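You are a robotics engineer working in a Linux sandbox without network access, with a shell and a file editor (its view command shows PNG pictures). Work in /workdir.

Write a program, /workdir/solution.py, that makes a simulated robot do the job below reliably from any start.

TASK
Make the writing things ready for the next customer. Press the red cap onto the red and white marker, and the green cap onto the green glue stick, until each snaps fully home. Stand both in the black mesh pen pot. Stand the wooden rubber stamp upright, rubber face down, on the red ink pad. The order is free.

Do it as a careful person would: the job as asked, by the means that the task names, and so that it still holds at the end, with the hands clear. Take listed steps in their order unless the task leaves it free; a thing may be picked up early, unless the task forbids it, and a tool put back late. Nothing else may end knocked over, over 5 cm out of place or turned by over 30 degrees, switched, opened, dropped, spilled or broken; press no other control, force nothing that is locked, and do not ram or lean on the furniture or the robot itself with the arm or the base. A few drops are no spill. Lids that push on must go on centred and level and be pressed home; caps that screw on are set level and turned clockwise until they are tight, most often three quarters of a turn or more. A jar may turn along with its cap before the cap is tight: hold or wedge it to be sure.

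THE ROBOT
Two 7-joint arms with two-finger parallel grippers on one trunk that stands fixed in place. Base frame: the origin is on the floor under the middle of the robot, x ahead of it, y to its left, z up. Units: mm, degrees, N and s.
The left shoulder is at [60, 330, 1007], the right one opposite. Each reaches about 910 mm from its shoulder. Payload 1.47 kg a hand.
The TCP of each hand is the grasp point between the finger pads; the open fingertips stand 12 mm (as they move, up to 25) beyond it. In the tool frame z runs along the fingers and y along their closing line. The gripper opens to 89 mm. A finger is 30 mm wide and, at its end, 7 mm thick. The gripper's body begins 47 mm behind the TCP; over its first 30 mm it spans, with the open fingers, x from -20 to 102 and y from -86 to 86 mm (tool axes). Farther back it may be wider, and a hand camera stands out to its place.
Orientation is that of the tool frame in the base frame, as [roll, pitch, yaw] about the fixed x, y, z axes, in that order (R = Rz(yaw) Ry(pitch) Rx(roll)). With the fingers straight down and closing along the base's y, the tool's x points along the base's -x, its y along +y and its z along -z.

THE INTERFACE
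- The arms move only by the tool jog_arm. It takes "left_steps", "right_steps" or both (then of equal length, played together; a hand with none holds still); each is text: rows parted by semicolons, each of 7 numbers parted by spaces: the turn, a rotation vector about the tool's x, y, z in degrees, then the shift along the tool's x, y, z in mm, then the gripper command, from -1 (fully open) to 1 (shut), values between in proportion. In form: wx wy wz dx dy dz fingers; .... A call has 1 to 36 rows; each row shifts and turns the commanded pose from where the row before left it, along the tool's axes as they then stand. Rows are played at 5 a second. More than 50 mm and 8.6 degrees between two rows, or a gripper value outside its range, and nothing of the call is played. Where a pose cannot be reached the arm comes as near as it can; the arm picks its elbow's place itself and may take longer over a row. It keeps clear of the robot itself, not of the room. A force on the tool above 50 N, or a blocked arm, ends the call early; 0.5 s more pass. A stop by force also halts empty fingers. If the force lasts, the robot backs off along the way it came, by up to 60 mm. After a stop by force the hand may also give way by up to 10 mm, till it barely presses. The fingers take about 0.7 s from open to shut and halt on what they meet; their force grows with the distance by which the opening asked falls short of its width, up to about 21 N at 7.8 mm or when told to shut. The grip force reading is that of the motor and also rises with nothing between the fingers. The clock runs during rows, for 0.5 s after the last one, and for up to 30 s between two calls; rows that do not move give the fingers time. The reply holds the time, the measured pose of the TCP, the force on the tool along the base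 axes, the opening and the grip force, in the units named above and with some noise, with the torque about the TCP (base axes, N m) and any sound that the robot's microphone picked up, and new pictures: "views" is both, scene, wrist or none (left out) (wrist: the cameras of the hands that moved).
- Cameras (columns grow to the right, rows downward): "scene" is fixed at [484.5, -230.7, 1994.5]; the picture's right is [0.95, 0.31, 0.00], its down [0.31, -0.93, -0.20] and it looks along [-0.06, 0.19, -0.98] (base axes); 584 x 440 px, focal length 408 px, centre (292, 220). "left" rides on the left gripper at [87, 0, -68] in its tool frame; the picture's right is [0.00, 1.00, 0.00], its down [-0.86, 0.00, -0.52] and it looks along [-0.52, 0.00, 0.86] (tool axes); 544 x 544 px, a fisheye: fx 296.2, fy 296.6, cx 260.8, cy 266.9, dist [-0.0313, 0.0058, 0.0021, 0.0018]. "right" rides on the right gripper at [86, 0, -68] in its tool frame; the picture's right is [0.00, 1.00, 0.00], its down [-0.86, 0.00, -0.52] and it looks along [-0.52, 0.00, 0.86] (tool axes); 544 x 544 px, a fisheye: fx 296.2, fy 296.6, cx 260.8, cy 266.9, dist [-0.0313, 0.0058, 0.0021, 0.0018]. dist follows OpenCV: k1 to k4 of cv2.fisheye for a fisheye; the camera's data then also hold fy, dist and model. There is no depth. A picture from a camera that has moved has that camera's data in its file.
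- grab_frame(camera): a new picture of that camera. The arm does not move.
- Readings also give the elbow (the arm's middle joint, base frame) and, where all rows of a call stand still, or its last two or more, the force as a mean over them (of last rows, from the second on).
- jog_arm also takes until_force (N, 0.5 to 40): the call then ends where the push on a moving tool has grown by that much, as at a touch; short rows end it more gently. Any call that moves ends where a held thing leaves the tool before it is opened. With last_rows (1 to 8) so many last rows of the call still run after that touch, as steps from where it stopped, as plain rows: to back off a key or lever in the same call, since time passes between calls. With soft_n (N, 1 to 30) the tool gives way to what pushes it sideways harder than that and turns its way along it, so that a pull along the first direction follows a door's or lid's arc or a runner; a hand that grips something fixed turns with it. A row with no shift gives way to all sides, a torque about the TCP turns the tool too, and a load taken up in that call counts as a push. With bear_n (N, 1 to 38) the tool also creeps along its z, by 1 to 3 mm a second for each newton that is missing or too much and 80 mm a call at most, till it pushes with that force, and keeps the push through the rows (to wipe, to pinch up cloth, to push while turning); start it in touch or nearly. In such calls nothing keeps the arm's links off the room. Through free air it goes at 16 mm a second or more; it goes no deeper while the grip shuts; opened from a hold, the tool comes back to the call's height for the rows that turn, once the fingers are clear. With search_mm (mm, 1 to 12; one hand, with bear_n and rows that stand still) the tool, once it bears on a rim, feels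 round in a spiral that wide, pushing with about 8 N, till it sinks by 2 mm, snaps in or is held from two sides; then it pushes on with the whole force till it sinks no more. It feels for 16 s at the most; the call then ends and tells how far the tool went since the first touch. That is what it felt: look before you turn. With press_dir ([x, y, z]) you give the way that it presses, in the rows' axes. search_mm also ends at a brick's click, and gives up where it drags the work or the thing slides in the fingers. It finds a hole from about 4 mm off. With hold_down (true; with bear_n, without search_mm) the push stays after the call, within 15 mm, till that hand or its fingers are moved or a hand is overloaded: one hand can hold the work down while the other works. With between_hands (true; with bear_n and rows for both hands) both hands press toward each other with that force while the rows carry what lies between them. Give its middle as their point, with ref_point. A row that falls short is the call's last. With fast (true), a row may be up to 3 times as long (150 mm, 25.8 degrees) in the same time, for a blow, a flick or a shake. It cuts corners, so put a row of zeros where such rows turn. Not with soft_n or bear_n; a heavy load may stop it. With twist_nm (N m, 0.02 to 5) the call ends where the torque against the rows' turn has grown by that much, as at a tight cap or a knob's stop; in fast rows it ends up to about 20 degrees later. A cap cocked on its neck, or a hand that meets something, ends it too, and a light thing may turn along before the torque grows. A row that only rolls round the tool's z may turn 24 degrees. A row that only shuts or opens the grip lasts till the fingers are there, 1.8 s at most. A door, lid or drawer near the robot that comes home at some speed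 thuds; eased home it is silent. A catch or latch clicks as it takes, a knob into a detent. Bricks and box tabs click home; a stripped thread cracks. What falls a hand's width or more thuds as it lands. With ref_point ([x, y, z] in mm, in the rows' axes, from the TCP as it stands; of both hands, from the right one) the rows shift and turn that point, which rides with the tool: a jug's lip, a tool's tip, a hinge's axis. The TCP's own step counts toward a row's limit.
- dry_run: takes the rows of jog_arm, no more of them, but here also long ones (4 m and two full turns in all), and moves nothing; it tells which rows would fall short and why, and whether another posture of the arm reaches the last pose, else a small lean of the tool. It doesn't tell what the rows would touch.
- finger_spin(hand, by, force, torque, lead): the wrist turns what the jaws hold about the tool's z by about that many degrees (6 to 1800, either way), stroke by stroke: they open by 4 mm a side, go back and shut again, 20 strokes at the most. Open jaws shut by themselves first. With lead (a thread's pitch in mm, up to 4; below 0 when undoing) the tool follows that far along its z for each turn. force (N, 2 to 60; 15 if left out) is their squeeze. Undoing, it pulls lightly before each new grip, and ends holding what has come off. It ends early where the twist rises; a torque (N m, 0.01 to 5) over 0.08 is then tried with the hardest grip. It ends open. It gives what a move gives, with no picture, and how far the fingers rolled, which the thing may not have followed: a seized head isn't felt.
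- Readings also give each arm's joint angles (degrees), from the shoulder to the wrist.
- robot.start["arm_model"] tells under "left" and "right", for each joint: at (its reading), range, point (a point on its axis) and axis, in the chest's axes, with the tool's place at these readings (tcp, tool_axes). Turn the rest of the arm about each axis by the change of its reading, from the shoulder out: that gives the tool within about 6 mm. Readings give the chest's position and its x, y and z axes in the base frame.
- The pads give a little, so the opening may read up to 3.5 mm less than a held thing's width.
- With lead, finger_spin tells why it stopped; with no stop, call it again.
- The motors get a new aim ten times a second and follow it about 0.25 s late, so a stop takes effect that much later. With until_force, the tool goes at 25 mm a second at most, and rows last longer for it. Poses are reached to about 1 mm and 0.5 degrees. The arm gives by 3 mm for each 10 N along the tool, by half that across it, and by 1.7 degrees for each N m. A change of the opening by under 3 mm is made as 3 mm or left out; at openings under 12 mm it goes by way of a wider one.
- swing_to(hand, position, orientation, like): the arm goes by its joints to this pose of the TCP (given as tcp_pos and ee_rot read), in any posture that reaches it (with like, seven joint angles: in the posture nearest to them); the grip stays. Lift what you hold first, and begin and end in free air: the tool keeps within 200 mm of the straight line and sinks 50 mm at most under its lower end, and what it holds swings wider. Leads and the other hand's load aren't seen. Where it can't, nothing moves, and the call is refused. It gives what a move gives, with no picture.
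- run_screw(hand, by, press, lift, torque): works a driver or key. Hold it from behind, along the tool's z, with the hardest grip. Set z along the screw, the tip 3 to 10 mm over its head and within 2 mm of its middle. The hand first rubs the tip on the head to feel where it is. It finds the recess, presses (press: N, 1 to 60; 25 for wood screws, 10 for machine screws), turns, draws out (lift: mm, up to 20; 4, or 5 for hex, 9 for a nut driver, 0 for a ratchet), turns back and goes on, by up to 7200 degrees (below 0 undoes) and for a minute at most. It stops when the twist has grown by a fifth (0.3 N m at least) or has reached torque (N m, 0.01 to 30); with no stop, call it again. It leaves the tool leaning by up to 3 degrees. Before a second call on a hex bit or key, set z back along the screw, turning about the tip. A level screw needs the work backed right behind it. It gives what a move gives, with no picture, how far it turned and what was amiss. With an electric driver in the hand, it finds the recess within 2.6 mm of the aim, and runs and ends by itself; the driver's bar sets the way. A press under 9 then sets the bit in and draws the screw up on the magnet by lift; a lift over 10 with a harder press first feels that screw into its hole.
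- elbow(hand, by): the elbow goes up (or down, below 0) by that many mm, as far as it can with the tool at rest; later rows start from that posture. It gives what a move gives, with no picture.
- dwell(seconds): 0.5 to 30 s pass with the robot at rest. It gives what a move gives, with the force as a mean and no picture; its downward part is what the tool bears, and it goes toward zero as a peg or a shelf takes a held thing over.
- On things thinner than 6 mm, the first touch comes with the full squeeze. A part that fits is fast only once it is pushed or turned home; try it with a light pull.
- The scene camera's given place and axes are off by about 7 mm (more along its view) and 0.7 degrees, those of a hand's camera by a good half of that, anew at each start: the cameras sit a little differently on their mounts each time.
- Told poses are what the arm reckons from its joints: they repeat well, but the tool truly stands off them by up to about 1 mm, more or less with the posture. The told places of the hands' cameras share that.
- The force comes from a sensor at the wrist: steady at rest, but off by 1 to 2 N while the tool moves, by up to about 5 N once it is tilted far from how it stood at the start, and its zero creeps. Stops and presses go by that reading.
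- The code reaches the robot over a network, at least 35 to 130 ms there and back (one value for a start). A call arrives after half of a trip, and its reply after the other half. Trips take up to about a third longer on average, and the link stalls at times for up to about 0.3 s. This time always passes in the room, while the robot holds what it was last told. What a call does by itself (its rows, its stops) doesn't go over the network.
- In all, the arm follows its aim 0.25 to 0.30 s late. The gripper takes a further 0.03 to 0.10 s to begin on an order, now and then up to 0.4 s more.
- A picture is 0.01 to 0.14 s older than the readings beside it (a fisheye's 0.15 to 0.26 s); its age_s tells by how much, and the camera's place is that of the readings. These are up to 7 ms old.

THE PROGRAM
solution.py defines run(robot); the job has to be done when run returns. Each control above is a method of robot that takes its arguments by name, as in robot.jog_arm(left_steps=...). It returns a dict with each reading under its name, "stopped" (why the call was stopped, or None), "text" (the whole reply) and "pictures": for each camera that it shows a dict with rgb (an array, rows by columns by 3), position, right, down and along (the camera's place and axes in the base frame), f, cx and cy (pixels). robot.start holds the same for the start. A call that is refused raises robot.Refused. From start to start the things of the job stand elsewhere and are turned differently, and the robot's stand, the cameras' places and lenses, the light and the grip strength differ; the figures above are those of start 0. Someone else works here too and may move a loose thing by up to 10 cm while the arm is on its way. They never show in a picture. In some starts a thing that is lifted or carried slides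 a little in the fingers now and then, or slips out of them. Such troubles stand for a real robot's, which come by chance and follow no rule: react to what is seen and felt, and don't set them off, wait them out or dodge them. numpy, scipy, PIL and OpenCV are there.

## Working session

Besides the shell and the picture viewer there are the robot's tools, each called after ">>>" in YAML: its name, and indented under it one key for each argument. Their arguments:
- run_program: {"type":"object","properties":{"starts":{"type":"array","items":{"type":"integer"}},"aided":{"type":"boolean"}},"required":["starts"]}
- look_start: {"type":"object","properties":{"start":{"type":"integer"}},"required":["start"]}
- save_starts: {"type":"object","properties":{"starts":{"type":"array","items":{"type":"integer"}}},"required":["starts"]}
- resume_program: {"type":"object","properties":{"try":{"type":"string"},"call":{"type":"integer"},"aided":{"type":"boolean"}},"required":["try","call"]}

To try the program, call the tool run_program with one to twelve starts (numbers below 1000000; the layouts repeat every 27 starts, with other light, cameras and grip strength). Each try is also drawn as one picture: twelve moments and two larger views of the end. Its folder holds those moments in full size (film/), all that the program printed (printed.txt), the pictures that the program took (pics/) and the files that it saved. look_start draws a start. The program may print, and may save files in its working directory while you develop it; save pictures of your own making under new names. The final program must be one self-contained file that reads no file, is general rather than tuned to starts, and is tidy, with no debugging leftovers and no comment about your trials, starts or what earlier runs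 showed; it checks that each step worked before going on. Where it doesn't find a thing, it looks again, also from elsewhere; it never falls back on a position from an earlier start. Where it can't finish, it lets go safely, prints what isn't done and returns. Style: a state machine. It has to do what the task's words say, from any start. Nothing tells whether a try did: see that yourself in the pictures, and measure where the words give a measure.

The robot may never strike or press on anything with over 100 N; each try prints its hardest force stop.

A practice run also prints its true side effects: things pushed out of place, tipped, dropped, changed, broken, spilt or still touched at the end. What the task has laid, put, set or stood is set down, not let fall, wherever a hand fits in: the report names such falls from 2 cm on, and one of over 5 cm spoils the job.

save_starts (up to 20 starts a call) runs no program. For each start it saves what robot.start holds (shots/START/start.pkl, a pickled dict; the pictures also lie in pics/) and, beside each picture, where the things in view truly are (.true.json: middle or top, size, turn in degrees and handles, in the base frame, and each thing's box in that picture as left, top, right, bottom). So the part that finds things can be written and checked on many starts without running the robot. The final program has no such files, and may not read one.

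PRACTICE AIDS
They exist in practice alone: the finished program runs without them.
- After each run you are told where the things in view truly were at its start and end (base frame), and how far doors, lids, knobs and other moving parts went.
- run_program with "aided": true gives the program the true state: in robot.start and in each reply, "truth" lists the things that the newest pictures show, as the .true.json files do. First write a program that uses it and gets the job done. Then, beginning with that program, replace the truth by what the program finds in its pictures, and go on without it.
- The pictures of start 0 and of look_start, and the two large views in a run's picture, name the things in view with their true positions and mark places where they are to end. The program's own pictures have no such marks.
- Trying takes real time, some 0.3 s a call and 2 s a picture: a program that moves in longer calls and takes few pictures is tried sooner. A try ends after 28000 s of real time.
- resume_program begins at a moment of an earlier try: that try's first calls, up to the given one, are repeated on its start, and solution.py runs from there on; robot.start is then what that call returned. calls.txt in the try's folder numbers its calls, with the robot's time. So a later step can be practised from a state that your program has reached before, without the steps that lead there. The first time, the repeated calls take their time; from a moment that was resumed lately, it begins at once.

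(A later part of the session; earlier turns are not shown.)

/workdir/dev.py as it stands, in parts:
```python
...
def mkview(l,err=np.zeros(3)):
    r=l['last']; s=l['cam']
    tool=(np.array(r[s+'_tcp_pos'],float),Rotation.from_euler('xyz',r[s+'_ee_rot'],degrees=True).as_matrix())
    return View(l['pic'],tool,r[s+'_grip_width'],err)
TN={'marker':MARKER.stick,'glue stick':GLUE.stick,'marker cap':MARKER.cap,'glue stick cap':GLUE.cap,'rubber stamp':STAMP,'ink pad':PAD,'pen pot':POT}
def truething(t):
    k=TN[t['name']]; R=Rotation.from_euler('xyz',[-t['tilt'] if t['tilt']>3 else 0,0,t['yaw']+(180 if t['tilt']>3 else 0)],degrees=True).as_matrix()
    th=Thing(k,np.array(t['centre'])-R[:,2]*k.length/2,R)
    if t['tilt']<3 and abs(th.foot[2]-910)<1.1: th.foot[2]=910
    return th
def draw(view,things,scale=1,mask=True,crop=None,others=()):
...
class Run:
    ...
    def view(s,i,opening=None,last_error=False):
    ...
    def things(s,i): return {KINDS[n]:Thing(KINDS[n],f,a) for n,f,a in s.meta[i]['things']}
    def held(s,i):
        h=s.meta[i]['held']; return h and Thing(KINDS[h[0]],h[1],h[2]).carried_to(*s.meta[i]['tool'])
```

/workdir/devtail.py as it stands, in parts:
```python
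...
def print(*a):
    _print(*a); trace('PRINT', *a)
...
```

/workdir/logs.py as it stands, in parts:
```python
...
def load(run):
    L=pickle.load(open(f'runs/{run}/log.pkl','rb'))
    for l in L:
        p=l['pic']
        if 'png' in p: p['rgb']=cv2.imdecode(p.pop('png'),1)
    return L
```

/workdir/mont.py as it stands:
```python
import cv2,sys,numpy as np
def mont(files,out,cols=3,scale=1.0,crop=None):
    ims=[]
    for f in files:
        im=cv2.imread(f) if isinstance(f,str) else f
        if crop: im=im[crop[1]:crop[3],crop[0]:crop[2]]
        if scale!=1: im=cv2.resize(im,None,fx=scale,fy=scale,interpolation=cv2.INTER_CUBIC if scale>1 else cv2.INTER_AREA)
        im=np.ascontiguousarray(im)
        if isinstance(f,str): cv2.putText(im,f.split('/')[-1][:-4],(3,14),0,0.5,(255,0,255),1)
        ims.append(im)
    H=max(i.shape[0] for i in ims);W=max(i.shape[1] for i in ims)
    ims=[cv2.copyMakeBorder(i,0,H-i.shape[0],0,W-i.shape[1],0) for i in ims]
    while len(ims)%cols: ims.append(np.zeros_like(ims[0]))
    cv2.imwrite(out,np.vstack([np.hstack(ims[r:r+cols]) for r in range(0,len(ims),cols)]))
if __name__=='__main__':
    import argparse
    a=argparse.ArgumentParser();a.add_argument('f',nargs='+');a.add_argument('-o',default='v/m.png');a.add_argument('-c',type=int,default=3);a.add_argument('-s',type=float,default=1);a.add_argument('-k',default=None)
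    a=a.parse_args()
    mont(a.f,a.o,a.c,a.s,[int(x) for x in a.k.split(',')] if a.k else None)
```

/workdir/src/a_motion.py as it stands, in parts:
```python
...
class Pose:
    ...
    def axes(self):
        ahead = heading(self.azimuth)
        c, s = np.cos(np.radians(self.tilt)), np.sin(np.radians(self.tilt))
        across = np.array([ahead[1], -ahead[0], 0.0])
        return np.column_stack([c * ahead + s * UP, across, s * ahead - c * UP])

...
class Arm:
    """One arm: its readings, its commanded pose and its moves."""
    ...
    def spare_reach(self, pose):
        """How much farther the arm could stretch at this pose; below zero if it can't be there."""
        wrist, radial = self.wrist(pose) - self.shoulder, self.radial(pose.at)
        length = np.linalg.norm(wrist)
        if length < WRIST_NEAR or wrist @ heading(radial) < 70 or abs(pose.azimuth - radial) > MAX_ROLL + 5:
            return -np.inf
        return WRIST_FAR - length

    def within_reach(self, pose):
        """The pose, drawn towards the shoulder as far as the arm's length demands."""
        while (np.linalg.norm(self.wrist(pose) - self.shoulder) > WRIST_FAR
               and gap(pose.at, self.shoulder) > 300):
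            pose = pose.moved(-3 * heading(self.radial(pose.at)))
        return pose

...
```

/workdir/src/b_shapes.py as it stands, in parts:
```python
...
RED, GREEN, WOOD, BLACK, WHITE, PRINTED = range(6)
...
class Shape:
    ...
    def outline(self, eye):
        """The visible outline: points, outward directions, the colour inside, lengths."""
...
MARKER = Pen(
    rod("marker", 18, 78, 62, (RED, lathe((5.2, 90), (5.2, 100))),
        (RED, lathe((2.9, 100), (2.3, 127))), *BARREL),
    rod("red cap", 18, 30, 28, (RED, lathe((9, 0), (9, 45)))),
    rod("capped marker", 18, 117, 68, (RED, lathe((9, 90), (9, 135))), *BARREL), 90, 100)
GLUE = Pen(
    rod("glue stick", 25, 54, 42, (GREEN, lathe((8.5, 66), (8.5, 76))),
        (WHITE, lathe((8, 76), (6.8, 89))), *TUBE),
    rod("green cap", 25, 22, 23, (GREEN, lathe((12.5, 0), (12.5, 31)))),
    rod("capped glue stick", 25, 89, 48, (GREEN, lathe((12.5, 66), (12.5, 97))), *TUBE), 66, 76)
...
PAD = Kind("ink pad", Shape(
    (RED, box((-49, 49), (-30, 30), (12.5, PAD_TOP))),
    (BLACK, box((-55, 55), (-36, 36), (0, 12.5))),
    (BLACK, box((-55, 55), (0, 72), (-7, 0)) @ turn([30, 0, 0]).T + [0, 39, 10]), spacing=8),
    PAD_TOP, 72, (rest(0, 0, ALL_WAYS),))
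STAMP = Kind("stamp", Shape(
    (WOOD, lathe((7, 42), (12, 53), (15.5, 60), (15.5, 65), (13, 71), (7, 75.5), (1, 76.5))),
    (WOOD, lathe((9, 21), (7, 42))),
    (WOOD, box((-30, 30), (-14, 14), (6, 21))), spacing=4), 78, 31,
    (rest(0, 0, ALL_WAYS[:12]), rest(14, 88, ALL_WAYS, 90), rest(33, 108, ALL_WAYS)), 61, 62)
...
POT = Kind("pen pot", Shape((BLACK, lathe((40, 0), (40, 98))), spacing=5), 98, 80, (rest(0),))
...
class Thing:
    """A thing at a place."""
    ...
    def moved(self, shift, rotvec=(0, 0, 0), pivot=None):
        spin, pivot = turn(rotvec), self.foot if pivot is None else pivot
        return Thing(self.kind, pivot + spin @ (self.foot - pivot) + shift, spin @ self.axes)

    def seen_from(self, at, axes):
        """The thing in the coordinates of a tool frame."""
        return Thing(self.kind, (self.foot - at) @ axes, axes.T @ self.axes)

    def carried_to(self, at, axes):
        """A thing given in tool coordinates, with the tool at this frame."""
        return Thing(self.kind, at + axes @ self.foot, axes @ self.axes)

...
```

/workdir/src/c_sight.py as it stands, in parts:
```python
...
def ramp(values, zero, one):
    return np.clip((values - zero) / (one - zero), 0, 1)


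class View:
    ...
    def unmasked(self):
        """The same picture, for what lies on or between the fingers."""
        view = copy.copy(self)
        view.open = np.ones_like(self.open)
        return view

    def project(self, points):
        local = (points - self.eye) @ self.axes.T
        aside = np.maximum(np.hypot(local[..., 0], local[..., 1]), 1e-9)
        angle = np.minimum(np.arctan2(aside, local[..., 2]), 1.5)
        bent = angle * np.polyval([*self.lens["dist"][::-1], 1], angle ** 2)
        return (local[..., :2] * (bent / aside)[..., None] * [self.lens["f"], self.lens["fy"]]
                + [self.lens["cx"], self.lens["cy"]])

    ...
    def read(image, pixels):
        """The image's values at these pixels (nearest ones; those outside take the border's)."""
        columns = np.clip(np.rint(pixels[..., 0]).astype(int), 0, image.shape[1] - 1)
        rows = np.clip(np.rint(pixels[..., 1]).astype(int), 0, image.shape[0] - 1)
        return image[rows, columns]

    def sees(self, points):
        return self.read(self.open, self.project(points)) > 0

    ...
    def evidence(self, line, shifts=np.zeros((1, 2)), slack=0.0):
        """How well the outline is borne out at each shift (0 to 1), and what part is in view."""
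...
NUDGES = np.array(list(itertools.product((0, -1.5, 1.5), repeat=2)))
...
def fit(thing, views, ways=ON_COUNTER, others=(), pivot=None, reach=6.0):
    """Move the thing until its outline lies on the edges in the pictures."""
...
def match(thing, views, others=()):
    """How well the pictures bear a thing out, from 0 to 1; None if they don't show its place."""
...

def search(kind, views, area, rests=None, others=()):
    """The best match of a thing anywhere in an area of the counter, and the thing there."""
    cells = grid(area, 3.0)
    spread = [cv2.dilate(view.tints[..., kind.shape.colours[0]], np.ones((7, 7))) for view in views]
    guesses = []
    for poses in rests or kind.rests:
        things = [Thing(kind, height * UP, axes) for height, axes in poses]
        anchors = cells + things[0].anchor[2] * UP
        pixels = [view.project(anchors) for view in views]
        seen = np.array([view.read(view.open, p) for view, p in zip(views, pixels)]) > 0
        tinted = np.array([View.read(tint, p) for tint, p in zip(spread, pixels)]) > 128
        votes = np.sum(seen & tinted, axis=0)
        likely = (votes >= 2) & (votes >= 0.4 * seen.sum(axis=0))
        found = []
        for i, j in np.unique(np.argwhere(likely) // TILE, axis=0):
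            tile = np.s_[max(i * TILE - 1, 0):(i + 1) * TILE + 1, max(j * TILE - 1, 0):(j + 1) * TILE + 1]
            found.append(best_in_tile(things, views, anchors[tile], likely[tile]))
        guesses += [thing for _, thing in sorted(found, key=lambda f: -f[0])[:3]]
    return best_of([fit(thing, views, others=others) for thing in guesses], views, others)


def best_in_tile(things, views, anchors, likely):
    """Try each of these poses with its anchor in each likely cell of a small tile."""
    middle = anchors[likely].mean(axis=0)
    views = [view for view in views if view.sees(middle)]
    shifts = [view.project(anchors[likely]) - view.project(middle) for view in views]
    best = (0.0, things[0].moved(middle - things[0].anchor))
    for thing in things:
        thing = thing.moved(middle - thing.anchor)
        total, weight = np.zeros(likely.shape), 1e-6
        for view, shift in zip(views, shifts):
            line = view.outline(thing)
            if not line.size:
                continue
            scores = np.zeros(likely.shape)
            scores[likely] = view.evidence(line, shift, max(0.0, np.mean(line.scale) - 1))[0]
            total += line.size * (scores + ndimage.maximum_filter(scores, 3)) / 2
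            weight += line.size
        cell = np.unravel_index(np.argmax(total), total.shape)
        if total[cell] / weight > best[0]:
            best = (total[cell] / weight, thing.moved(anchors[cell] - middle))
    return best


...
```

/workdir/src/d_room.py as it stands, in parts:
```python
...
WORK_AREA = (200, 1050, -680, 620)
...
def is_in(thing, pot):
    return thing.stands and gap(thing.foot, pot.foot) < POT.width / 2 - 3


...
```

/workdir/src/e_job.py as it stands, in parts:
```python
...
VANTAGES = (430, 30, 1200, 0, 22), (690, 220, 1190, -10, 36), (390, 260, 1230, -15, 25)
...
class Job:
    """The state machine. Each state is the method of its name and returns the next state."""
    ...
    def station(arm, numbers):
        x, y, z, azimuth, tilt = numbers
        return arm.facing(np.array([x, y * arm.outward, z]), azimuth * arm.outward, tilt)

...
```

View /workdir/v/m.png

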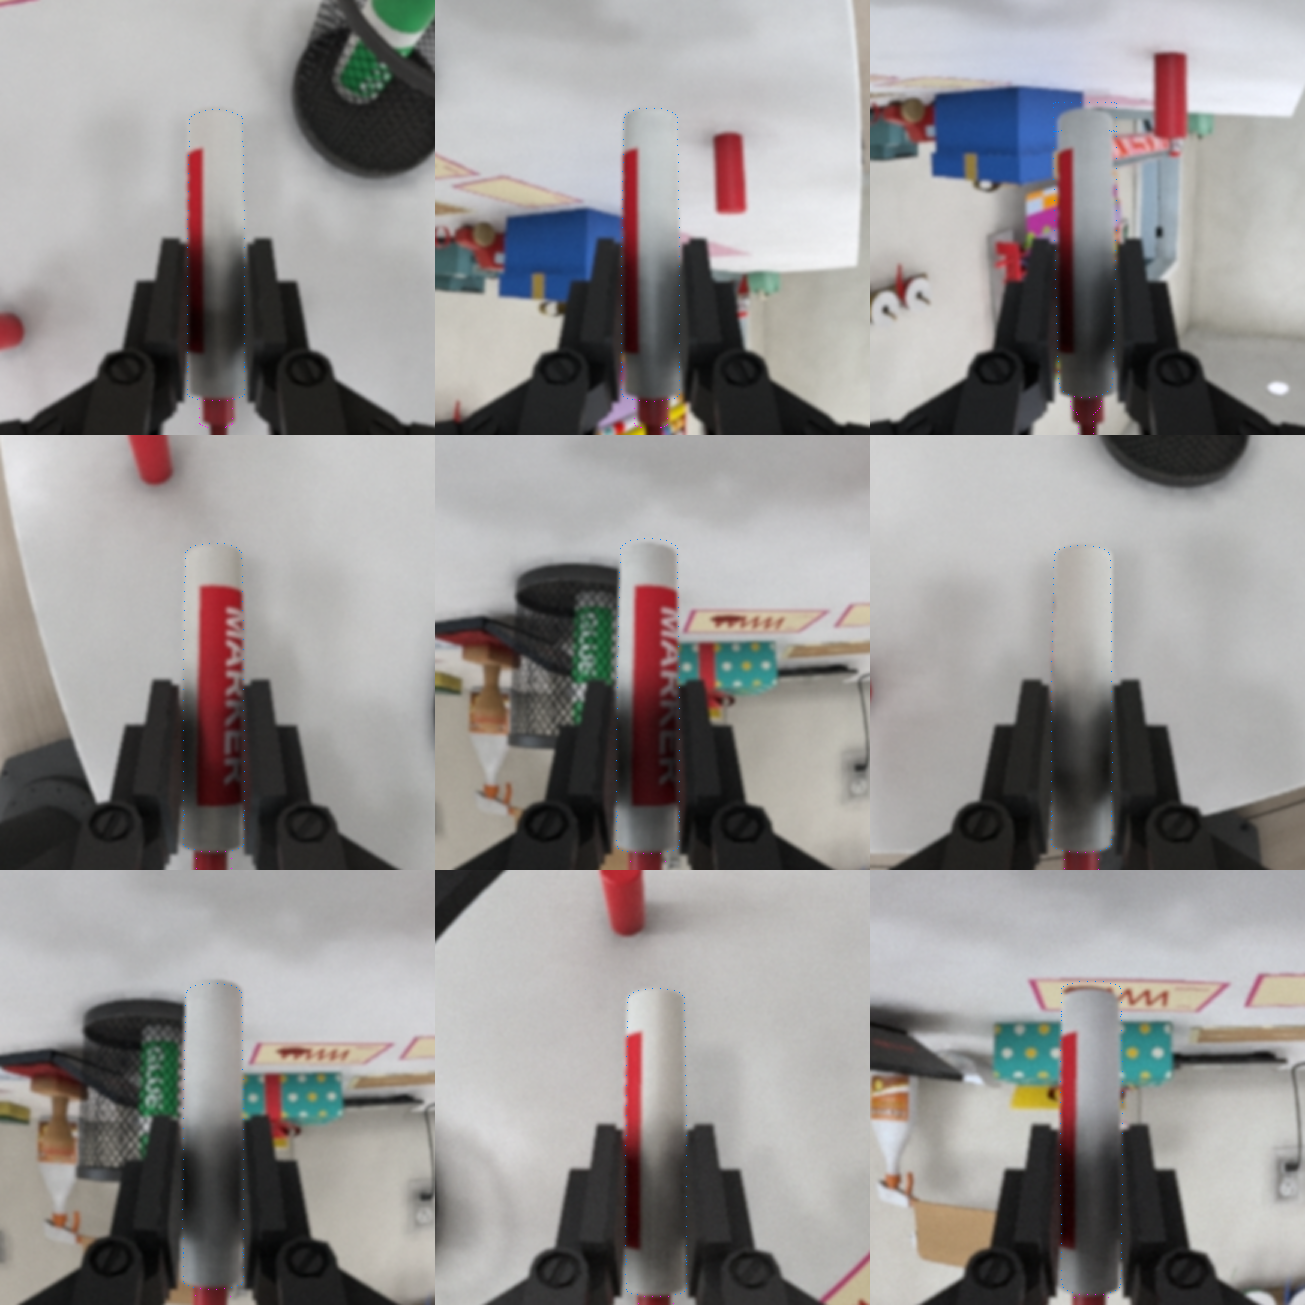

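```bash
cd /workdir && for d in runs/015_start*; do awk -v d=$d '/   pic/{p=$2} /load/{n=NF; if ($(n-2)>3 || $(n-1)>4.5 || $(n-3)<0.55) print substr(d,15), "pic",p, $0}' $d/out.txt; done; grep -B12 -A3 PRINT.*Start runs/015_start25/out.txt | cut -c1-170;  grep -B6 -A3 PRINT.*Start runs/015_start27/out.txt | cut -c1-170; grep -E "found.*cap " runs/015_start27/out.txt
```

```text
16 pic 13    load green cap 0.70 0.72 4.88 24.40
16 pic 22    load marker 0.59 4.17 1.96 17.60
17 pic 9    load stamp 0.89 3.69 0.56 31.20
18 pic 9    load stamp 0.43 3.33 0.51 30.80
19 pic 19    load capped glue stick 0.74 3.30 0.78 24.40
19 pic 31    load marker 0.39 0.78 0.34 17.60
19 pic 39    load capped marker 0.88 3.16 2.90 17.60
20 pic 8    load stamp 0.47 2.18 3.75 30.80
20 pic 9    load stamp 0.50 2.80 6.20 30.80
20 pic 18    load capped glue stick 0.51 0.63 0.06 24.30
20 pic 40    load marker 0.90 1.08 6.91 17.50
21 pic 32    load capped marker 0.78 9.82 0.15 17.20
22 pic 9    load stamp 0.69 5.00 2.92 31.30
22 pic 19    load capped glue stick 0.83 4.73 0.61 24.50
22 pic 24    load marker 0.54 1.91 0.56 18.00
22 pic 25    load marker 0.68 1.01 22.32 18.00
22 pic 52    load marker 0.44 3.61 0.94 18.00
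22 pic 53    load marker 0.79 0.41 13.60 18.00
22 pic 73    load capped marker 0.99 3.12 3.67 17.60
23 pic 14    load green cap 0.87 0.41 5.11 24.40
23 pic 31    load capped marker 0.93 3.85 4.13 17.60
23 pic 33    load capped marker 0.91 4.09 3.51 17.60
24 pic 23    load marker 0.48 1.30 0.14 17.60
24 pic 28    load marker 0.92 1.50 7.08 17.60
25 pic 22    load marker 0.79 5.61 0.30 17.60
25 pic 31    load capped marker 0.81 2.61 8.22 17.60
26 pic 8    load stamp 0.35 2.77 4.23 30.80
26 pic 9    load stamp 0.39 4.38 7.30 30.80
26 pic 22    load marker 0.65 5.24 0.31 17.60
27 pic 30    load marker 0.59 3.60 0.04 17.60
CARRY t=334 right ([ 336.1 -112.1 1159.4] az=39 tilt=8)
   pic 33 right
   load capped marker 0.80 0.60 0.98 17.60
   refit pen pot 0.90 [-0. -0.  0.]
SET_DOWN t=341 right ([ 336.1 -112.1 1159.4] az=39 tilt=8)
   touch True 95.39 [-0.4 -0.3  0.7]
CARRY t=345 right ([ 336.1 -112.1 1159.4] az=39 tilt=8)
   pic 34 right
   load capped marker 0.78 2.50 1.63 17.60
   refit pen pot 0.91 [-0.1  0.3  0. ]
SET_DOWN t=352 right ([ 335.9 -111.8 1159.4] az=39 tilt=8)
   touch True 95.39 [-0.4 -0.6  0.5]
PRINT Starting over from a fresh look: the capped marker did not come to rest as expected.
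RECOVER t=355 right ([ 335.9 -111.8 1159.4] az=39 tilt=8)
SURVEY t=366 right ([ 396.1  133.1 1100. ] az=54 tilt=0)
   pic 35 left
--
   pic 40 right
   found 0.69 <pen pot mid=[357.5 -97.  959. ] lean=0 dir=6>
   found 0.71 <ink pad mid=[523.3 -48.2 917. ] lean=0 dir=-179>
   found 0.81 <stamp mid=[524.6 -48.6 963. ] lean=0 dir=-6>
   found 0.66 <capped marker mid=[ 480.2 -101.5  919. ] lean=90 dir=87>
   found 0.85 <capped glue stick mid=[366.4 -93.3 962.5] lean=0 dir=-2>
CHOOSE t=404 right ([ 400. -430. 1250.] az=-15 tilt=31)
   plan cost=90 right capped marker->None upend=False take=([ 479.9 -106.5  939.8] az=87 tilt=40) put=([ 459.3 -246.4  939.8] az=-19 tilt=40)
TAKE t=404 right ([ 400. -430. 1250.] az=-15 tilt=31)
   pic 41 right
   pic 42 right
   refit capped marker 0.39 [12.7 12.5  0. ]
PRINT Starting over from a fresh look: the capped marker is not where it was.
RECOVER t=426 right ([ 479.9 -106.5  989.8] az=87 tilt=40)
SURVEY t=430 right ([ 479.9 -106.5 1100. ] az=87 tilt=40)
   pic 43 left
CHOOSE t=114 right ([ 568.4 -281.1 1046.4] az=-25 tilt=24)
   plan cost=4 right green cap->glue stick upend=False take=([ 429.6 -251.   944. ] az=12 tilt=0) put=([ 392.2  -69.1 1021.5] az=-52 tilt=0)
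TAKE t=114 right ([ 568.4 -281.1 1046.4] az=-25 tilt=24)
   pic 11 right
   pic 12 right
   refit green cap 0.95 [0.3 1.  0. ]
PRINT Starting over from a fresh look: the right arm stopped: stopped in row 7 (right hand): the held thing left the tool; the commanded pose is now the measured one.
RECOVER t=134 right ([ 429.  -250.5  994.6] az=12 tilt=-0)
SURVEY t=138 right ([ 429.  -250.5 1100. ] az=12 tilt=-0)
   pic 13 left
--
   pic 33 left
   pic 34 left
   refit red cap 0.99 [-0.4  0.6  0. ]
   pic 35 left
   load red cap 0.97 0.34 1.15 17.60
CARRY t=342 left ([ 418.6  200.2 1002. ] az=-20 tilt=0)
PRINT Starting over from a fresh look: the left arm stopped: stopped in row 12 (left hand): the held thing left the tool; the commanded pose is now the measured one.
RECOVER t=345 left ([ 428.6  152.9 1100.5] az=-64 tilt=0)
SURVEY t=347 left ([ 428.6  152.9 1100.5] az=-64 tilt=0)
   pic 36 left
   found 0.89 <red cap mid=[419.3 199.3 932.5] lean=0 dir=-9>
   found 0.86 <green cap mid=[ 429.6 -251.   925.5] lean=0 dir=-1>
   found 0.85 <red cap mid=[419.1 199.5 932.5] lean=0 dir=1>
   found 0.78 <green cap mid=[ 422.7 -237.8  925.5] lean=0 dir=-4>
   found 0.93 <red cap mid=[388.2 180.4 919. ] lean=90 dir=156>
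```

```bash
cd /workdir && cat > t.py <<'E'
from dev import *
ims=[]
for n,ii in ((21,(31,32)),(25,(22,23)),(26,(22,23)),(22,(18,19)),(26,(8,9)),(25,(31,32))):
    r=Run(f'015_start{n}')
    for i in ii:
        v=r.view(i).unmasked(); h=r.held(ii[0]); 
        if h is None: print('no held',n,i); continue
        h=h.seen_from(*r.meta[ii[0]]['tool']).carried_to(*v.tool)
        im=draw(v,[h],1.15,False,((261,310),140)); cv2.putText(im,f'{n}:{i}',(3,14),0,0.5,(255,0,255),1); ims.append(im)
mont(ims,'v/m.png',4,1)
E
python t.py; grep -E "load|pic 3[0-3]" runs/015_start21/out.txt | tail -6
```

```text
   pic 31 right
   load capped marker 0.77 2.61 1.43 17.20
   pic 32 right
   load capped marker 0.78 9.82 0.15 17.20
   pic 33 right
   load capped marker 0.79 1.00 0.20 17.20
```

View /workdir/v/m.png

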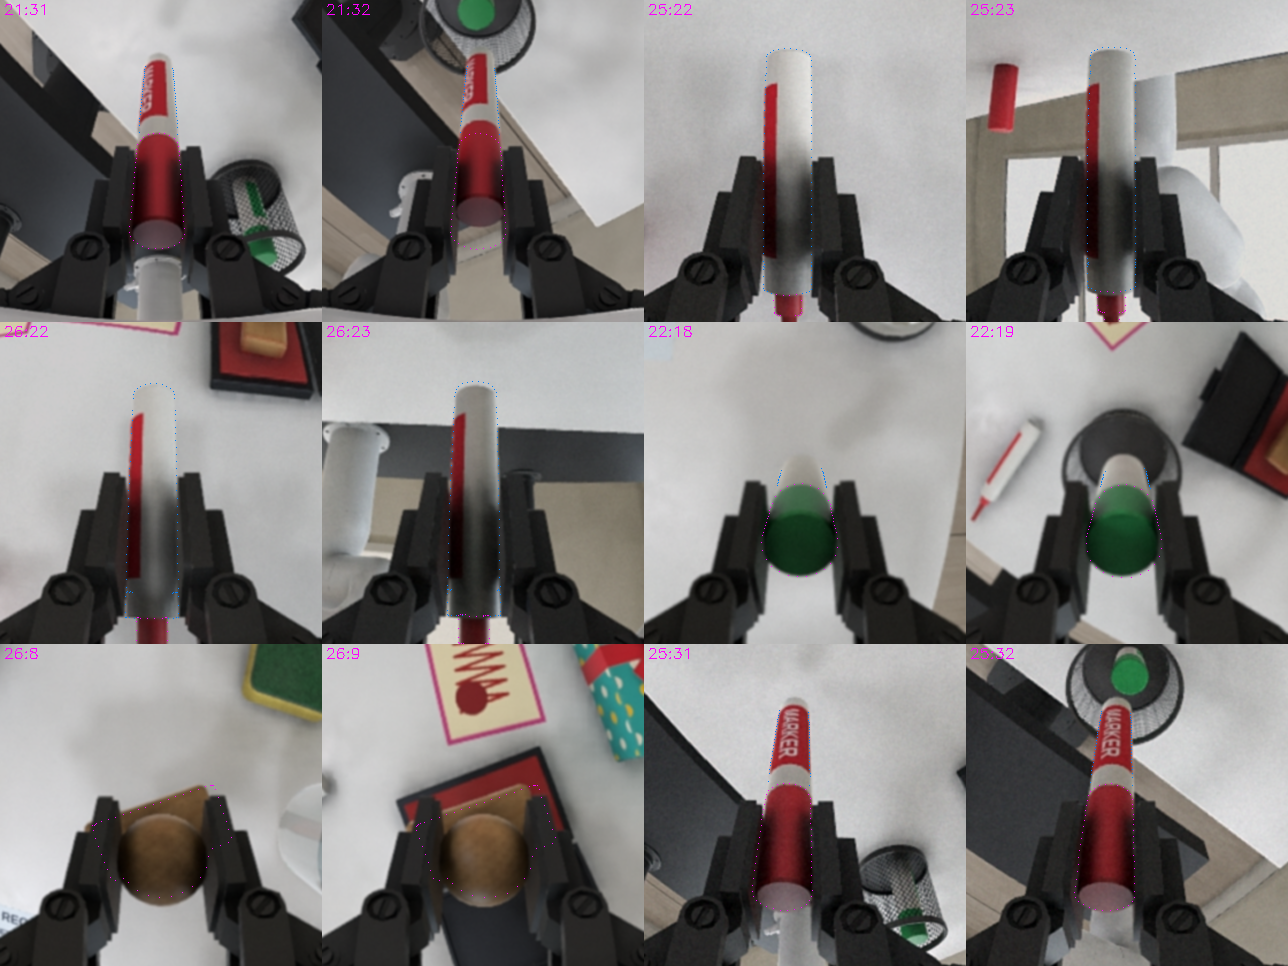

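```bash
cd /workdir && cat > t.py <<'E'
from dev import *
def lying(kind,mid,d): 
    R=Rotation.from_euler('zyz',[0,90,d],degrees=True).as_matrix(); return Thing(kind,np.array(mid)-R[:,2]*kind.length/2,R)
cal=pickle.load(open('cal012.pkl','rb'))
cases=[]
L=logs.load('012_start10'); V=[mkview(l,cal[10][l['cam']]) for l in L[1:7]]; t=truething(L[6]['truth']['marker'])
sc,f=search(MARKER.stick,V,WORK_AREA); cases.append((V,fit(t,V),f))
r=Run('015_start22'); V=[r.view(i,last_error=True) for i in range(28,34)]
cases.append((V,fit(lying(MARKER.stick,[447.4,112.2,919],-112),V),lying(MARKER.stick,[434.3,75.3,919],60)))
r=Run('015_start25'); V=[r.view(i,last_error=True) for i in range(35,41)]
cases.append((V,fit(Thing(MARKER.capped,np.array([396.1,133.1,910]),np.eye(3)),V),lying(MARKER.capped,[480.2,-101.5,919],87)))
ims=[]
for V,t,f in cases:
    for x in (t,f):
        print(x.middle,round(match(x,V),2),[None if (m:=match(x,[v])) is None else round(m,2) for v in V])
        vs=sorted([v for v in V if v.sees(x.anchor)],key=lambda v:np.linalg.norm(v.eye-x.middle))[:3]
        ims+=[draw(v,[x],2,False,(v.project(x.middle),54)) for v in vs]+[np.zeros((216,216,3),np.uint8)]*(3-len(vs))
mont(ims,'v/m.png',6,1)
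E
python t.py; grep found.*marker runs/015_start25/out.txt
```

```text
[487.4  151.57 919.  ] 0.7 [np.float64(0.79), None, np.float64(0.7), np.float64(0.74), np.float64(0.77), np.float64(0.42)]
[956.44 389.28 919.  ] 0.57 [None, np.float64(0.56), np.float64(0.57), None, None, None]
[450.62 111.06 919.  ] 0.69 [np.float64(0.67), None, np.float64(0.5), np.float64(0.69), None, np.float64(0.67)]
[434.3  75.3 919. ] 0.67 [np.float64(0.62), None, np.float64(0.66), np.float64(0.56), None, np.float64(0.57)]
[397.71 135.46 977.5 ] 0.91 [None, None, np.float64(0.78), None, None, np.float64(0.71)]
[ 480.2 -101.5  919. ] 0.52 [np.float64(0.37), None, np.float64(0.58), np.float64(0.31), None, np.float64(0.44)]
   found 0.80 <marker mid=[387.2 151.1 919. ] lean=90 dir=180>
   found 0.66 <capped marker mid=[ 480.2 -101.5  919. ] lean=90 dir=87>
   found 0.90 <capped marker mid=[397.7 135.5 977.5] lean=0 dir=-12>
   found 0.90 <capped marker mid=[ 340.2 -107.7  981.5] lean=0 dir=-3>
```

View /workdir/v/m.png

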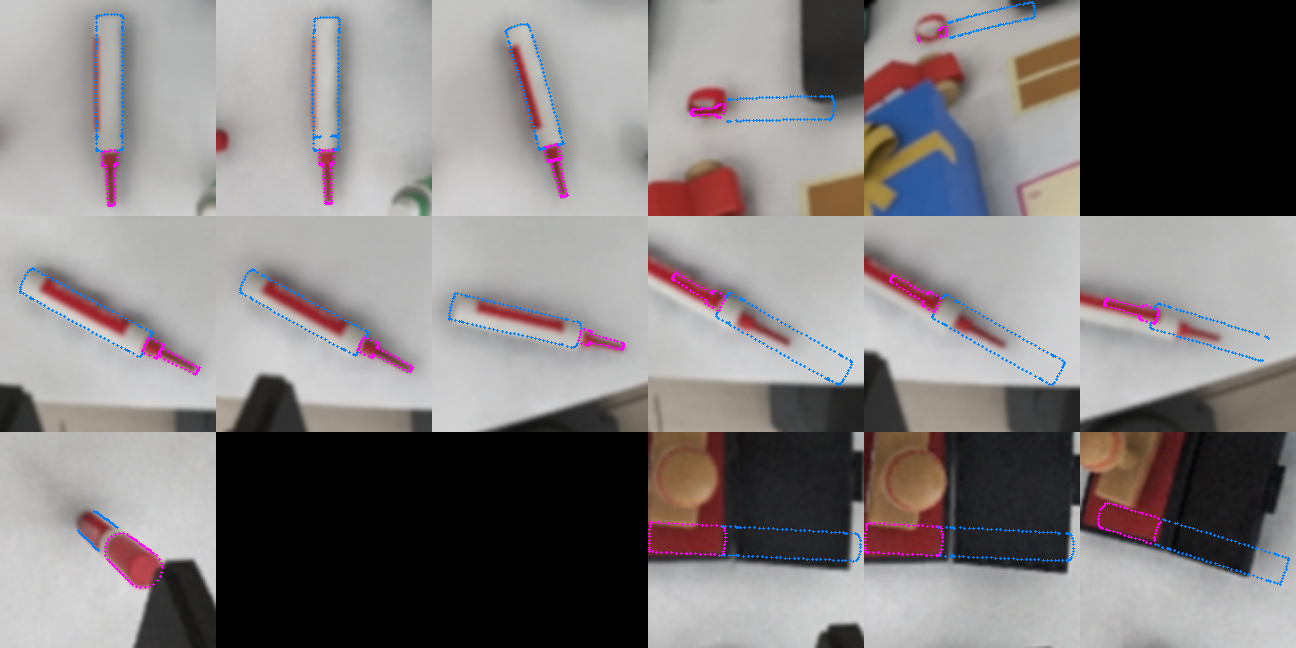

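```bash
cd /workdir && cat > t_cov.py <<'E'
from dev import *
def coverage(vant,shift=(0,0,0)):
    r=Run('015_start16'); views=[]
    class Fake: start=pickle.load(open('shots/16/start.pkl','rb'))
    for side,i in (('left',0),('right',3)):
        arm=Arm(Fake,side); v0=r.view(i)
        for n in vant:
            pose=arm.within_reach(Job.station(arm,n).moved(np.array(shift)*[1,arm.outward,1])); v=copy.copy(v0)
            v.eye=pose.at+pose.axes@((v0.eye-v0.tool[0])@v0.tool[1]); v.axes=v0.axes@v0.tool[1]@pose.axes.T; views.append(v)
            if side=='left': print(pose,round(arm.spare_reach(pose)),v.eye)
    xs=np.arange(250,1001,50); ys=np.arange(500,-551,-50)
    for x in xs[::-1]:
        print('%4d'%x,*['  '.join(''.join([str(sum(bool(v.sees(np.array([x,y,910.+h]))) and np.linalg.norm(v.eye-[x,y,910+h])<620 for v in views)) for y in ys]) for h in (10,60,115))])
if __name__=='__main__': coverage(VANTAGES)
E
python t_cov.py
```

```text
Pose(at=array([ 430.,   30., 1200.]), azimuth=np.float64(-7.105427357601002e-15), tilt=22.0) 113 [ 483.31   29.25 1291.93]
Pose(at=array([ 690.,  220., 1190.]), azimuth=np.float64(-9.999999999999991), tilt=36.0) 87 [ 718.91  214.14 1292.09]
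Pose(at=array([ 390.,  260., 1230.]), azimuth=np.float64(-15.000000000000009), tilt=25.0) 190 [ 436.58  246.74 1324.59]
1000 1111111222222211111111  1111112222222221111111  1111112222222221111111
 950 1111112222222221111111  1111122222222222111111  1111112222222221111111
 900 1111212222222221111111  1111122222222222111111  1111112222222221111111
 850 1222355322222355322211  2222222222222222222221  1111112222222221111111
 800 2223455555665555433221  2222235432223454322222  1122111222222221222211
 750 2234455556666555443222  2223445566666555332222  2222222332223442222222
 700 2334455566666555443322  2224444666666655442222  2221344456665543312222
 650 2234445665656655443222  2123445666665665433222  2212444456665544421222
 600 1234445665655655443321  1124445655655664443211  1113444556665544432111
 550 1244446665455665444321  1134445655655664444211  1113444555655644332111
 500 1244446664456664444421  1123355655445654333211  1112333455455433332111
 450 1233335654445553333321  1123334564445544333221  1112333444444443332111
 400 2233334444444443333321  1123334544444444333321  1112333344444433332111
 350 1233333344444333333211  0133332344444334333211  1002332234443323331111
 300 0233322344444322333200  0133322334443332333210  0023332034443223333100
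 250 0233221334443312233200  0233321234443222233210  0123211134443211233200
```

```bash
cd /workdir && python - <<'E'
from t_cov import *
V=(380,60,1200,-70,25),(470,60,1200,0,25),(690,220,1190,-10,36),(370,330,1220,10,25)
coverage(V); coverage(V,(-20,70,-10)); coverage(V,(30,-60,15))
E
```

```text
Pose(at=array([ 380.,   60., 1200.]), azimuth=np.float64(-70.0), tilt=25.0) 167 [ 395.86   14.23 1294.59]
Pose(at=array([ 470.,   60., 1200.]), azimuth=np.float64(-1.4210854715202004e-14), tilt=25.0) 120 [ 518.43   59.25 1294.59]
Pose(at=array([ 690.,  220., 1190.]), azimuth=np.float64(-9.999999999999991), tilt=36.0) 87 [ 718.91  214.14 1292.09]
Pose(at=array([ 370.,  330., 1220.]), azimuth=np.float64(9.999999999999995), tilt=25.0) 208 [ 417.82  337.67 1314.59]
1000 1111111222222211111111  1111112222222221111111  1111112222222221111111
 950 1111112222222221111111  1111122222222222111111  1111112222222221111111
 900 1112234444444443221111  1111122322222322111111  1111112222222221111111
 850 1122455666666755422111  1112234455565553221111  1111112222222221111111
 800 2333477776667777433322  1122445667677766622111  1111122443554432211111
 750 2335677777877777653322  2345567777877776554322  1112244455666664331111
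 700 3335677777877777653332  2335566778887777553332  2242444677677755434222
 650 3245667777877777653232  2234566778887777543232  2223456667876765532322
 600 2235667787877777643221  1224566767877776543221  1113456667886765532211
 550 2244556787677766544221  1233456767877775444221  1113356666876765322211
 500 2245556786678765554321  1222455767667854433221  1112234466676443322211
 450 2345556776667665554221  1234555676667755543221  1123344555665555422211
 400 2255545556665554555221  1225544656665644553222  1122454544655545332211
 350 2355445456665454454321  1235544456665444543222  1122444546665534432221
 300 2335444346664344443311  2244445446664444444221  1121342356665424322121
 250 0334434355655343432301  1223434345655343332211  0112334334532342321101
Pose(at=array([ 360.,  130., 1190.]), azimuth=np.float64(-70.0), tilt=25.0) 199 [ 375.86   84.23 1284.59]
Pose(at=array([ 450.,  130., 1190.]), azimuth=np.float64(-1.4210854715202004e-14), tilt=25.0) 166 [ 498.43  129.25 1284.59]
Pose(at=array([ 670.,  290., 1180.]), azimuth=np.float64(-9.999999999999991), tilt=36.0) 114 [ 698.91  284.14 1282.09]
Pose(at=array([ 350.,  400., 1210.]), azimuth=np.float64(9.999999999999995), tilt=25.0) 222 [ 397.82  407.67 1304.59]
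1000 1111111122222111111111  1111111222222211111111  1111111122222111111111
 950 1111111122222211111111  1111111222222211111111  1111111122222111111111
 900 1122211333233311222111  1111112222222221111111  1111111222222111111111
 850 1222333456665543322211  1112212233234221221111  1111111122222211111111
 800 2233346766666765433221  1122333446665554322211  1111211123232211211111
 750 3344557776667775544333  2233344576667664444321  1112222235455322221111
 700 3444556777677775544433  4444455677677755444343  1123333346665544444111
 650 3344556777877775544323  3344455677777755544323  2334445565666554443322
 600 2344566667876675554222  2244456567787655544222  1244444466666445444221
 550 2333566668886666543322  2334456557786665543322  1234444566666544433221
 500 3333456568886665443332  2333346556776664422222  1122234555665552222221
 450 3322566667676666443332  2222246556676554322322  1222224555645543222221
 400 3333555666666555543322  2333255555566555333222  1223325555355553332221
 350 2333455555655555433322  2233355554456555443222  1223225554345553222222
 300 2343454545654545433222  2232454545655544432222  2221245544454554311222
 250 2223454345654345532222  2112444345654344421121  1111244444654444211111
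Pose(at=array([ 410.,    0., 1215.]), azimuth=np.float64(-70.0), tilt=25.0) 121 [ 425.86  -45.77 1309.59]
Pose(at=array([ 500.,    0., 1215.]), azimuth=np.float64(-1.4210854715202004e-14), tilt=25.0) 66 [ 548.43   -0.75 1309.59]
Pose(at=array([ 720.,  160., 1205.]), azimuth=np.float64(-9.999999999999991), tilt=36.0) 44 [ 748.91  154.14 1307.09]
Pose(at=array([ 400.,  270., 1235.]), azimuth=np.float64(9.999999999999995), tilt=25.0) 177 [ 447.82  277.67 1329.59]
1000 1111122222222222111111  1111122222222222211111  1111222222222222211111
 950 1111144444444444111111  1111222222222222211111  1111222222222222211111
 900 1111445455655454411111  1111444565557544411111  0111222222222222211111
 850 2224566777677766542221  1113456666877774441111  0111134443334443211111
 800 2244677777877777654222  2244667778887777754222  0111335666577765511111
 750 2245777778887777744222  2345677788888777764422  2224456667877777452222
 700 2435777788888777743422  2245577888888877644422  2224566778878777444222
 650 2344777788688777744322  2234677888678877643422  2213466777678776333122
 600 1344666887678866654311  1134567888678886643311  1113556777678775533111
 550 1345566787678766554311  1135556787678776653311  1113444676667654433111
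 500 1466677877677766555411  1144455777676765553331  1113444566665644433111
 450 1455556667666665554411  1145566566666676544331  1114455366666455443111
 400 2445553666666635554421  1344554466666445444411  1114454366666444443311
 350 2245533565656533544221  1444444455655443444411  1144433456665444444311
 300 2244433665456633344121  1344334655455643344311  1134224555655542243311
 250 1122333564446533222101  1132233664236632222111  1122224541013532222111
```

```bash
cd /workdir && cat > sets.py <<'E'
from dev import *
cal=pickle.load(open('/workdir/cal012.pkl','rb'))
def lying(kind,mid,d): 
    R=Rotation.from_euler('zyz',[0,90,d],degrees=True).as_matrix(); return Thing(kind,np.array(mid)-R[:,2]*kind.length/2,R)
def standing(kind,x,y,z=910.): return Thing(kind,np.array([x,y,z]),np.eye(3))
NAMES=[f'a{n}' for n in (0,2,3,4,5,7,8,9,10,11,14,15)]+[f'b{n}' for n in range(16,28)]+['c22','c22b','c25','c25b']
def load(name):
    """views, truth things by kind"""
    if name[0]=='a':
        n=int(name[1:]); L=logs.load(f'012_start{n}')
        return [mkview(l,cal[n][l['cam']]) for l in L[1:7]],{TN[k]:truething(x) for k,x in L[6]['truth'].items() if k in TN}
    if name[0]=='b':
        n=int(name[1:]); r=Run(f'015_start{n}'); V=[r.view(i,last_error=True) for i in range(6)]
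        T={TN[x['name']]:truething(x) for x in json.load(open(f'/workdir/shots/{n}/pics/000_scene.true.json'))['things'] if x['name'] in TN}
        return V,{**r.things(6),**T}
    r=Run(f'015_start{name[1:3]}'); i={'c22':28,'c22b':36,'c25':35,'c25b':43}[name]; V=[r.view(k,last_error=True) for k in range(i,i+6)]
    T=r.things(i+6)
    if name[:3]=='c22': T[MARKER.stick]=fit(lying(MARKER.stick,[447.4,112.2,919],-112),V)
    else: T[MARKER.capped]=fit(standing(MARKER.capped,396.1,133.1),V)
    return V,T
E
cat > t_cand.py <<'E'
from sets import *
import dev
def guesses(kind,views,others):
    got=[]; b=dev.best_of; dev.best_of=lambda things,*a: got.extend(things)
    dev.search(kind,views,WORK_AREA,None,others); dev.best_of=b; return got
src=open('src/c_sight.py').read(); i=src.index('def search('); exec(src[i:src.index('def best_in_tile')].replace('[:3]]','[:10]]'),dev.__dict__)
for name in NAMES[int(sys.argv[1])::2]:
    V,T=load(name); out={}
    others=[T[k] for k in (POT,PAD,STAMP) if k in T]
    for kind in (MARKER.stick,MARKER.capped):
        out[kind.name]=[(t.foot,t.axes) for t in guesses(kind,V,others)]
    pickle.dump(out,open(f'cand_{name}.pkl','wb')); print(name,flush=True)
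E
mkdir -p cand; sed -i "s#cand_{name}#cand/{name}#" t_cand.py; (python t_cand.py 0 > c0.txt 2>&1 & python t_cand.py 1 > c1.txt 2>&1; wait); cat c0.txt c1.txt | tr '\n' ' '
```

```text
a0 a3 a5 a8 a10 a14 b16 b18 b20 b22 b24 b26 c22 c25 a2 a4 a7 a9 a11 a15 b17 b19 b21 b23 b25 b27 c22b c25b 
```

```bash
cd /workdir && cat > t_feat.py <<'E'
from sets import *
def feats(thing,views,others):
    rows=[]
    for view in views:
        line=view.outline(thing,others)
        if line.size<=10: continue
        tin=line._replace(**{k:getattr(line,k)[line.colours<WHITE] for k in line._fields})
        sc,seen=view.evidence(tin,NUDGES); b=np.argmax(sc*(seen>0.35))
        if seen[b]<=0.35: continue
        px=line.pixels+NUDGES[b]; depth=np.maximum(1.3*line.scale[:,None],1); n=line.normals
        w=line.lengths*(view.read(view.open,px-depth*n)>0); pale=line.colours>=WHITE; white=line.colours==WHITE
        g=view.rgb[...,1].astype(float)
        st=lambda o: view.read(g,px+o*n-depth*n)-view.read(g,px+o*n+(depth+1.5)*n)
        step0=abs(st(0)); stepm=np.max([abs(st(o)) for o in (-2,0,2)],axis=0)
        m=lambda v,wh,p:((v*w)[wh].sum()+p)/(w[wh].sum()+1)
        inn=view.read(view.tints,px-(depth+1)*n)/255; out=view.read(view.tints,px+(depth+3.5)*n)/255
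        val=view.read(view.rgb,px-(depth+1)*n).max(axis=1)/200
        rows.append([seen[b]*line.size,sc[b],m(ramp(step0,4,14),pale,.5),m(ramp(stepm,5,15),pale,.5),m(1-inn[:,:3].max(1),white,1),m(ramp(val,0.25,0.5),white,1),m(1-out[:,:3].max(1),pale,1),m(1-view.read(view.plain,px),pale,.5),w[pale].sum()])
    if not rows: return None
    rows=np.array(rows); return np.r_[len(rows),rows[:,1:].T@rows[:,0]/rows[:,0].sum()]
if __name__=='__main__':
    R=[]
    for name in NAMES:
        V,T=load(name); C=pickle.load(open(f'cand/{name}.pkl','rb')); others=[T[k] for k in (POT,PAD,STAMP) if k in T]
        for k in (MARKER.stick,MARKER.capped,GLUE.stick,GLUE.capped):
            if k in T and not is_in(T[k],T[POT]):
                t=fit(T[k],V); R.append((name,k.name,'T',t.middle,t.lean,feats(t,V,others)))
            for foot,axes in C.get(k.name,[]):
                t=Thing(k,foot,axes); true=k in T and np.linalg.norm(t.middle-T[k].middle)<14 and t.axes[:,2]@T[k].axes[:,2]>0.9
                f=feats(t,V,others)
                if f is not None: R.append((name,k.name,'t' if true else 'F',t.middle,t.lean,f))
    pickle.dump(R,open('feats.pkl','wb'))
E
python t_feat.py; python - <<'E'
import pickle,numpy as np
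np.set_printoptions(precision=2,suppress=True,linewidth=200)
R=pickle.load(open('/workdir/feats.pkl','rb'))
print('n tint step0 stepm clean bright outclean nonplain len')
for k in ('marker','capped marker','glue stick'):
    T=np.array([r[5] for r in R if r[1]==k and r[2]=='T']); print(k,len(T)); print(' min',T.min(0)); print(' med',np.median(T,0))
    F=[r for r in R if r[1]==k and r[2]=='F']; F.sort(key=lambda r:-r[5][1]*(0.65+.35*r[5][2])*r[5][4]**2)
    for r in F[:22]: print('  ',r[0],r[3].round(),round(r[4]),r[5])
print([ (n,k) for n,k,c,*_ in R if c=='T' and 'marker' in k and not any(r[0]==n and r[1]==k and r[2]=='t' for r in R)])
E
```

```text
n tint step0 stepm clean bright outclean nonplain len
marker 26
 min [  4.     0.53   0.59   0.86   0.96   0.98   0.98   0.77 192.34]
 med [  5.     0.79   0.7    0.92   1.     1.     0.99   0.93 254.32]
   b16 [ 488. -222.  919.] 90 [ 4.    0.86  0.8   0.87  0.94  0.76  0.9   0.94 86.13]
   a3 [615. -20. 919.] 90 [  1.     0.93   0.23   0.27   1.     0.84   0.98   0.24 249.18]
   c22 [435.  75. 919.] 90 [  4.     0.83   0.45   0.6    1.     1.     1.     0.56 229.28]
   a5 [ 513. -134.  919.] 90 [  6.     0.8    0.63   0.68   0.98   0.62   0.97   0.84 132.99]
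   a7 [591. -80. 919.] 90 [  2.     0.91   0.24   0.32   0.99   0.34   0.99   0.8  205.36]
   c22b [ 743. -107.  919.] 90 [  2.     0.84   0.32   0.44   1.     0.95   1.     0.54 229.47]
   b26 [572. 110. 919.] 90 [  3.     0.89   0.3    0.34   0.97   0.87   0.98   0.38 204.03]
   a2 [ 745. -130.  919.] 90 [  2.     0.95   0.13   0.15   0.98   0.92   0.98   0.21 189.23]
   a10 [606.  91. 919.] 90 [  6.     0.72   0.61   0.67   0.99   0.52   0.96   0.71 104.34]
   c22b [435.  74. 919.] 90 [  5.     0.77   0.46   0.56   0.98   1.     1.     0.5  218.12]
   b23 [ 781. -218.  919.] 90 [  5.     0.78   0.64   0.78   0.93   0.88   0.77   0.79 207.15]
   a4 [637. -53. 919.] 90 [ 4.    0.63  0.84  0.87  0.99  0.33  0.96  0.98 36.66]
   b26 [971. 390. 919.] 90 [  1.     0.81   0.21   0.29   0.99   0.22   0.99   0.69 206.56]
   c22b [612. -95. 919.] 90 [  2.     0.9    0.14   0.17   0.95   0.93   0.99   0.25 198.38]
   a10 [956. 389. 919.] 90 [  2.     0.76   0.29   0.42   1.     0.79   1.     0.57 213.83]
   a10 [956. 389. 919.] 90 [  2.     0.76   0.29   0.42   1.     0.79   1.     0.57 213.83]
   a10 [956. 389. 919.] 90 [  2.     0.76   0.29   0.42   1.     0.79   1.     0.57 213.83]
   a10 [956. 389. 919.] 90 [  2.     0.76   0.29   0.42   1.     0.79   1.     0.57 213.83]
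   b22 [950. 380. 919.] 90 [  2.     0.72   0.37   0.43   1.     0.84   0.99   0.6  213.82]
   b19 [957. 386. 919.] 90 [  2.     0.72   0.32   0.38   1.     0.73   0.99   0.6  203.65]
   b19 [957. 386. 919.] 90 [  2.     0.72   0.32   0.38   1.     0.73   0.99   0.6  203.65]
   b17 [ 595. -182.  919.] 90 [  4.     0.59   0.78   0.85   1.     0.63   0.98   0.99 118.73]
capped marker 2
 min [  2.     0.89   0.92   0.98   1.     1.     1.     0.96 121.19]
 med [  2.5    0.91   0.93   0.99   1.     1.     1.     0.98 121.99]
   a0 [ 514. -321.  919.] 90 [ 5.    0.8   0.74  0.78  0.98  0.53  1.    0.91 67.15]
   a11 [ 625. -132.  919.] 90 [ 6.    0.84  0.69  0.8   0.96  0.47  1.    0.97 76.58]
   c25 [ 566. -101.  919.] 90 [ 5.    0.85  0.43  0.58  0.99  0.69  0.97  0.8  65.39]
   c22b [ 738. -104.  919.] 90 [  6.     0.82   0.42   0.55   1.     0.98   0.91   0.7  160.69]
   c22b [ 738. -104.  919.] 90 [  6.     0.82   0.42   0.55   1.     0.98   0.91   0.7  160.69]
   c22b [ 738. -104.  919.] 90 [  6.     0.82   0.42   0.55   1.     0.98   0.91   0.7  160.69]
   b16 [ 493. -222.  919.] 90 [ 6.    0.82  0.77  0.83  0.93  0.71  0.9   0.99 82.7 ]
   b16 [ 493. -222.  919.] 90 [ 6.    0.82  0.77  0.83  0.93  0.71  0.9   0.99 83.08]
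   b18 [918. 436. 919.] 90 [  2.     0.86   0.29   0.33   1.     0.55   1.     0.59 206.08]
   b18 [918. 435. 919.] 90 [  2.     0.86   0.29   0.33   1.     0.56   1.     0.59 206.08]
   a8 [702. -81. 919.] 90 [  6.     0.84   0.43   0.6    0.97   0.9    0.99   0.67 215.28]
   b23 [ 777. -212.  919.] 90 [  6.     0.87   0.61   0.76   0.92   0.88   0.95   0.75 186.44]
   c25 [ 480. -102.  919.] 90 [ 4.    0.82  0.46  0.61  0.97  0.78  1.    0.77 54.98]
   a11 [ 545. -125.  919.] 90 [ 6.    0.82  0.35  0.52  0.99  0.57  0.99  0.85 50.65]
   b17 [ 590. -180.  919.] 90 [ 6.    0.7   0.75  0.86  0.99  0.65  0.98  0.99 93.84]
   c25b [ 569. -103.  919.] 90 [ 6.    0.74  0.61  0.65  0.99  0.56  0.9   0.83 46.7 ]
   b22 [ 731. -103.  919.] 90 [  6.     0.78   0.4    0.57   0.99   0.93   0.99   0.67 192.03]
   b27 [ 516. -323.  919.] 90 [ 5.    0.77  0.55  0.7   0.96  0.55  1.    0.76 76.53]
   b27 [ 516. -323.  919.] 90 [ 5.    0.77  0.55  0.7   0.96  0.55  1.    0.76 76.53]
   a15 [ 609. -163.  919.] 90 [ 6.    0.75  0.46  0.63  0.99  0.64  0.99  0.82 54.49]
   a14 [658.  30. 919.] 90 [  6.     0.77   0.42   0.56   0.98   0.87   0.99   0.69 195.74]
   b22 [719.   5. 919.] 90 [ 6.    0.8   0.37  0.52  0.97  0.57  0.99  0.71 76.34]
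glue stick 24
 min [  3.     0.55   0.5    0.78   0.96   0.99   0.99   0.74 121.8 ]
 med [  4.     0.81   0.74   0.88   1.     1.     1.     0.9  134.33]
[('c25', 'capped marker')]
```

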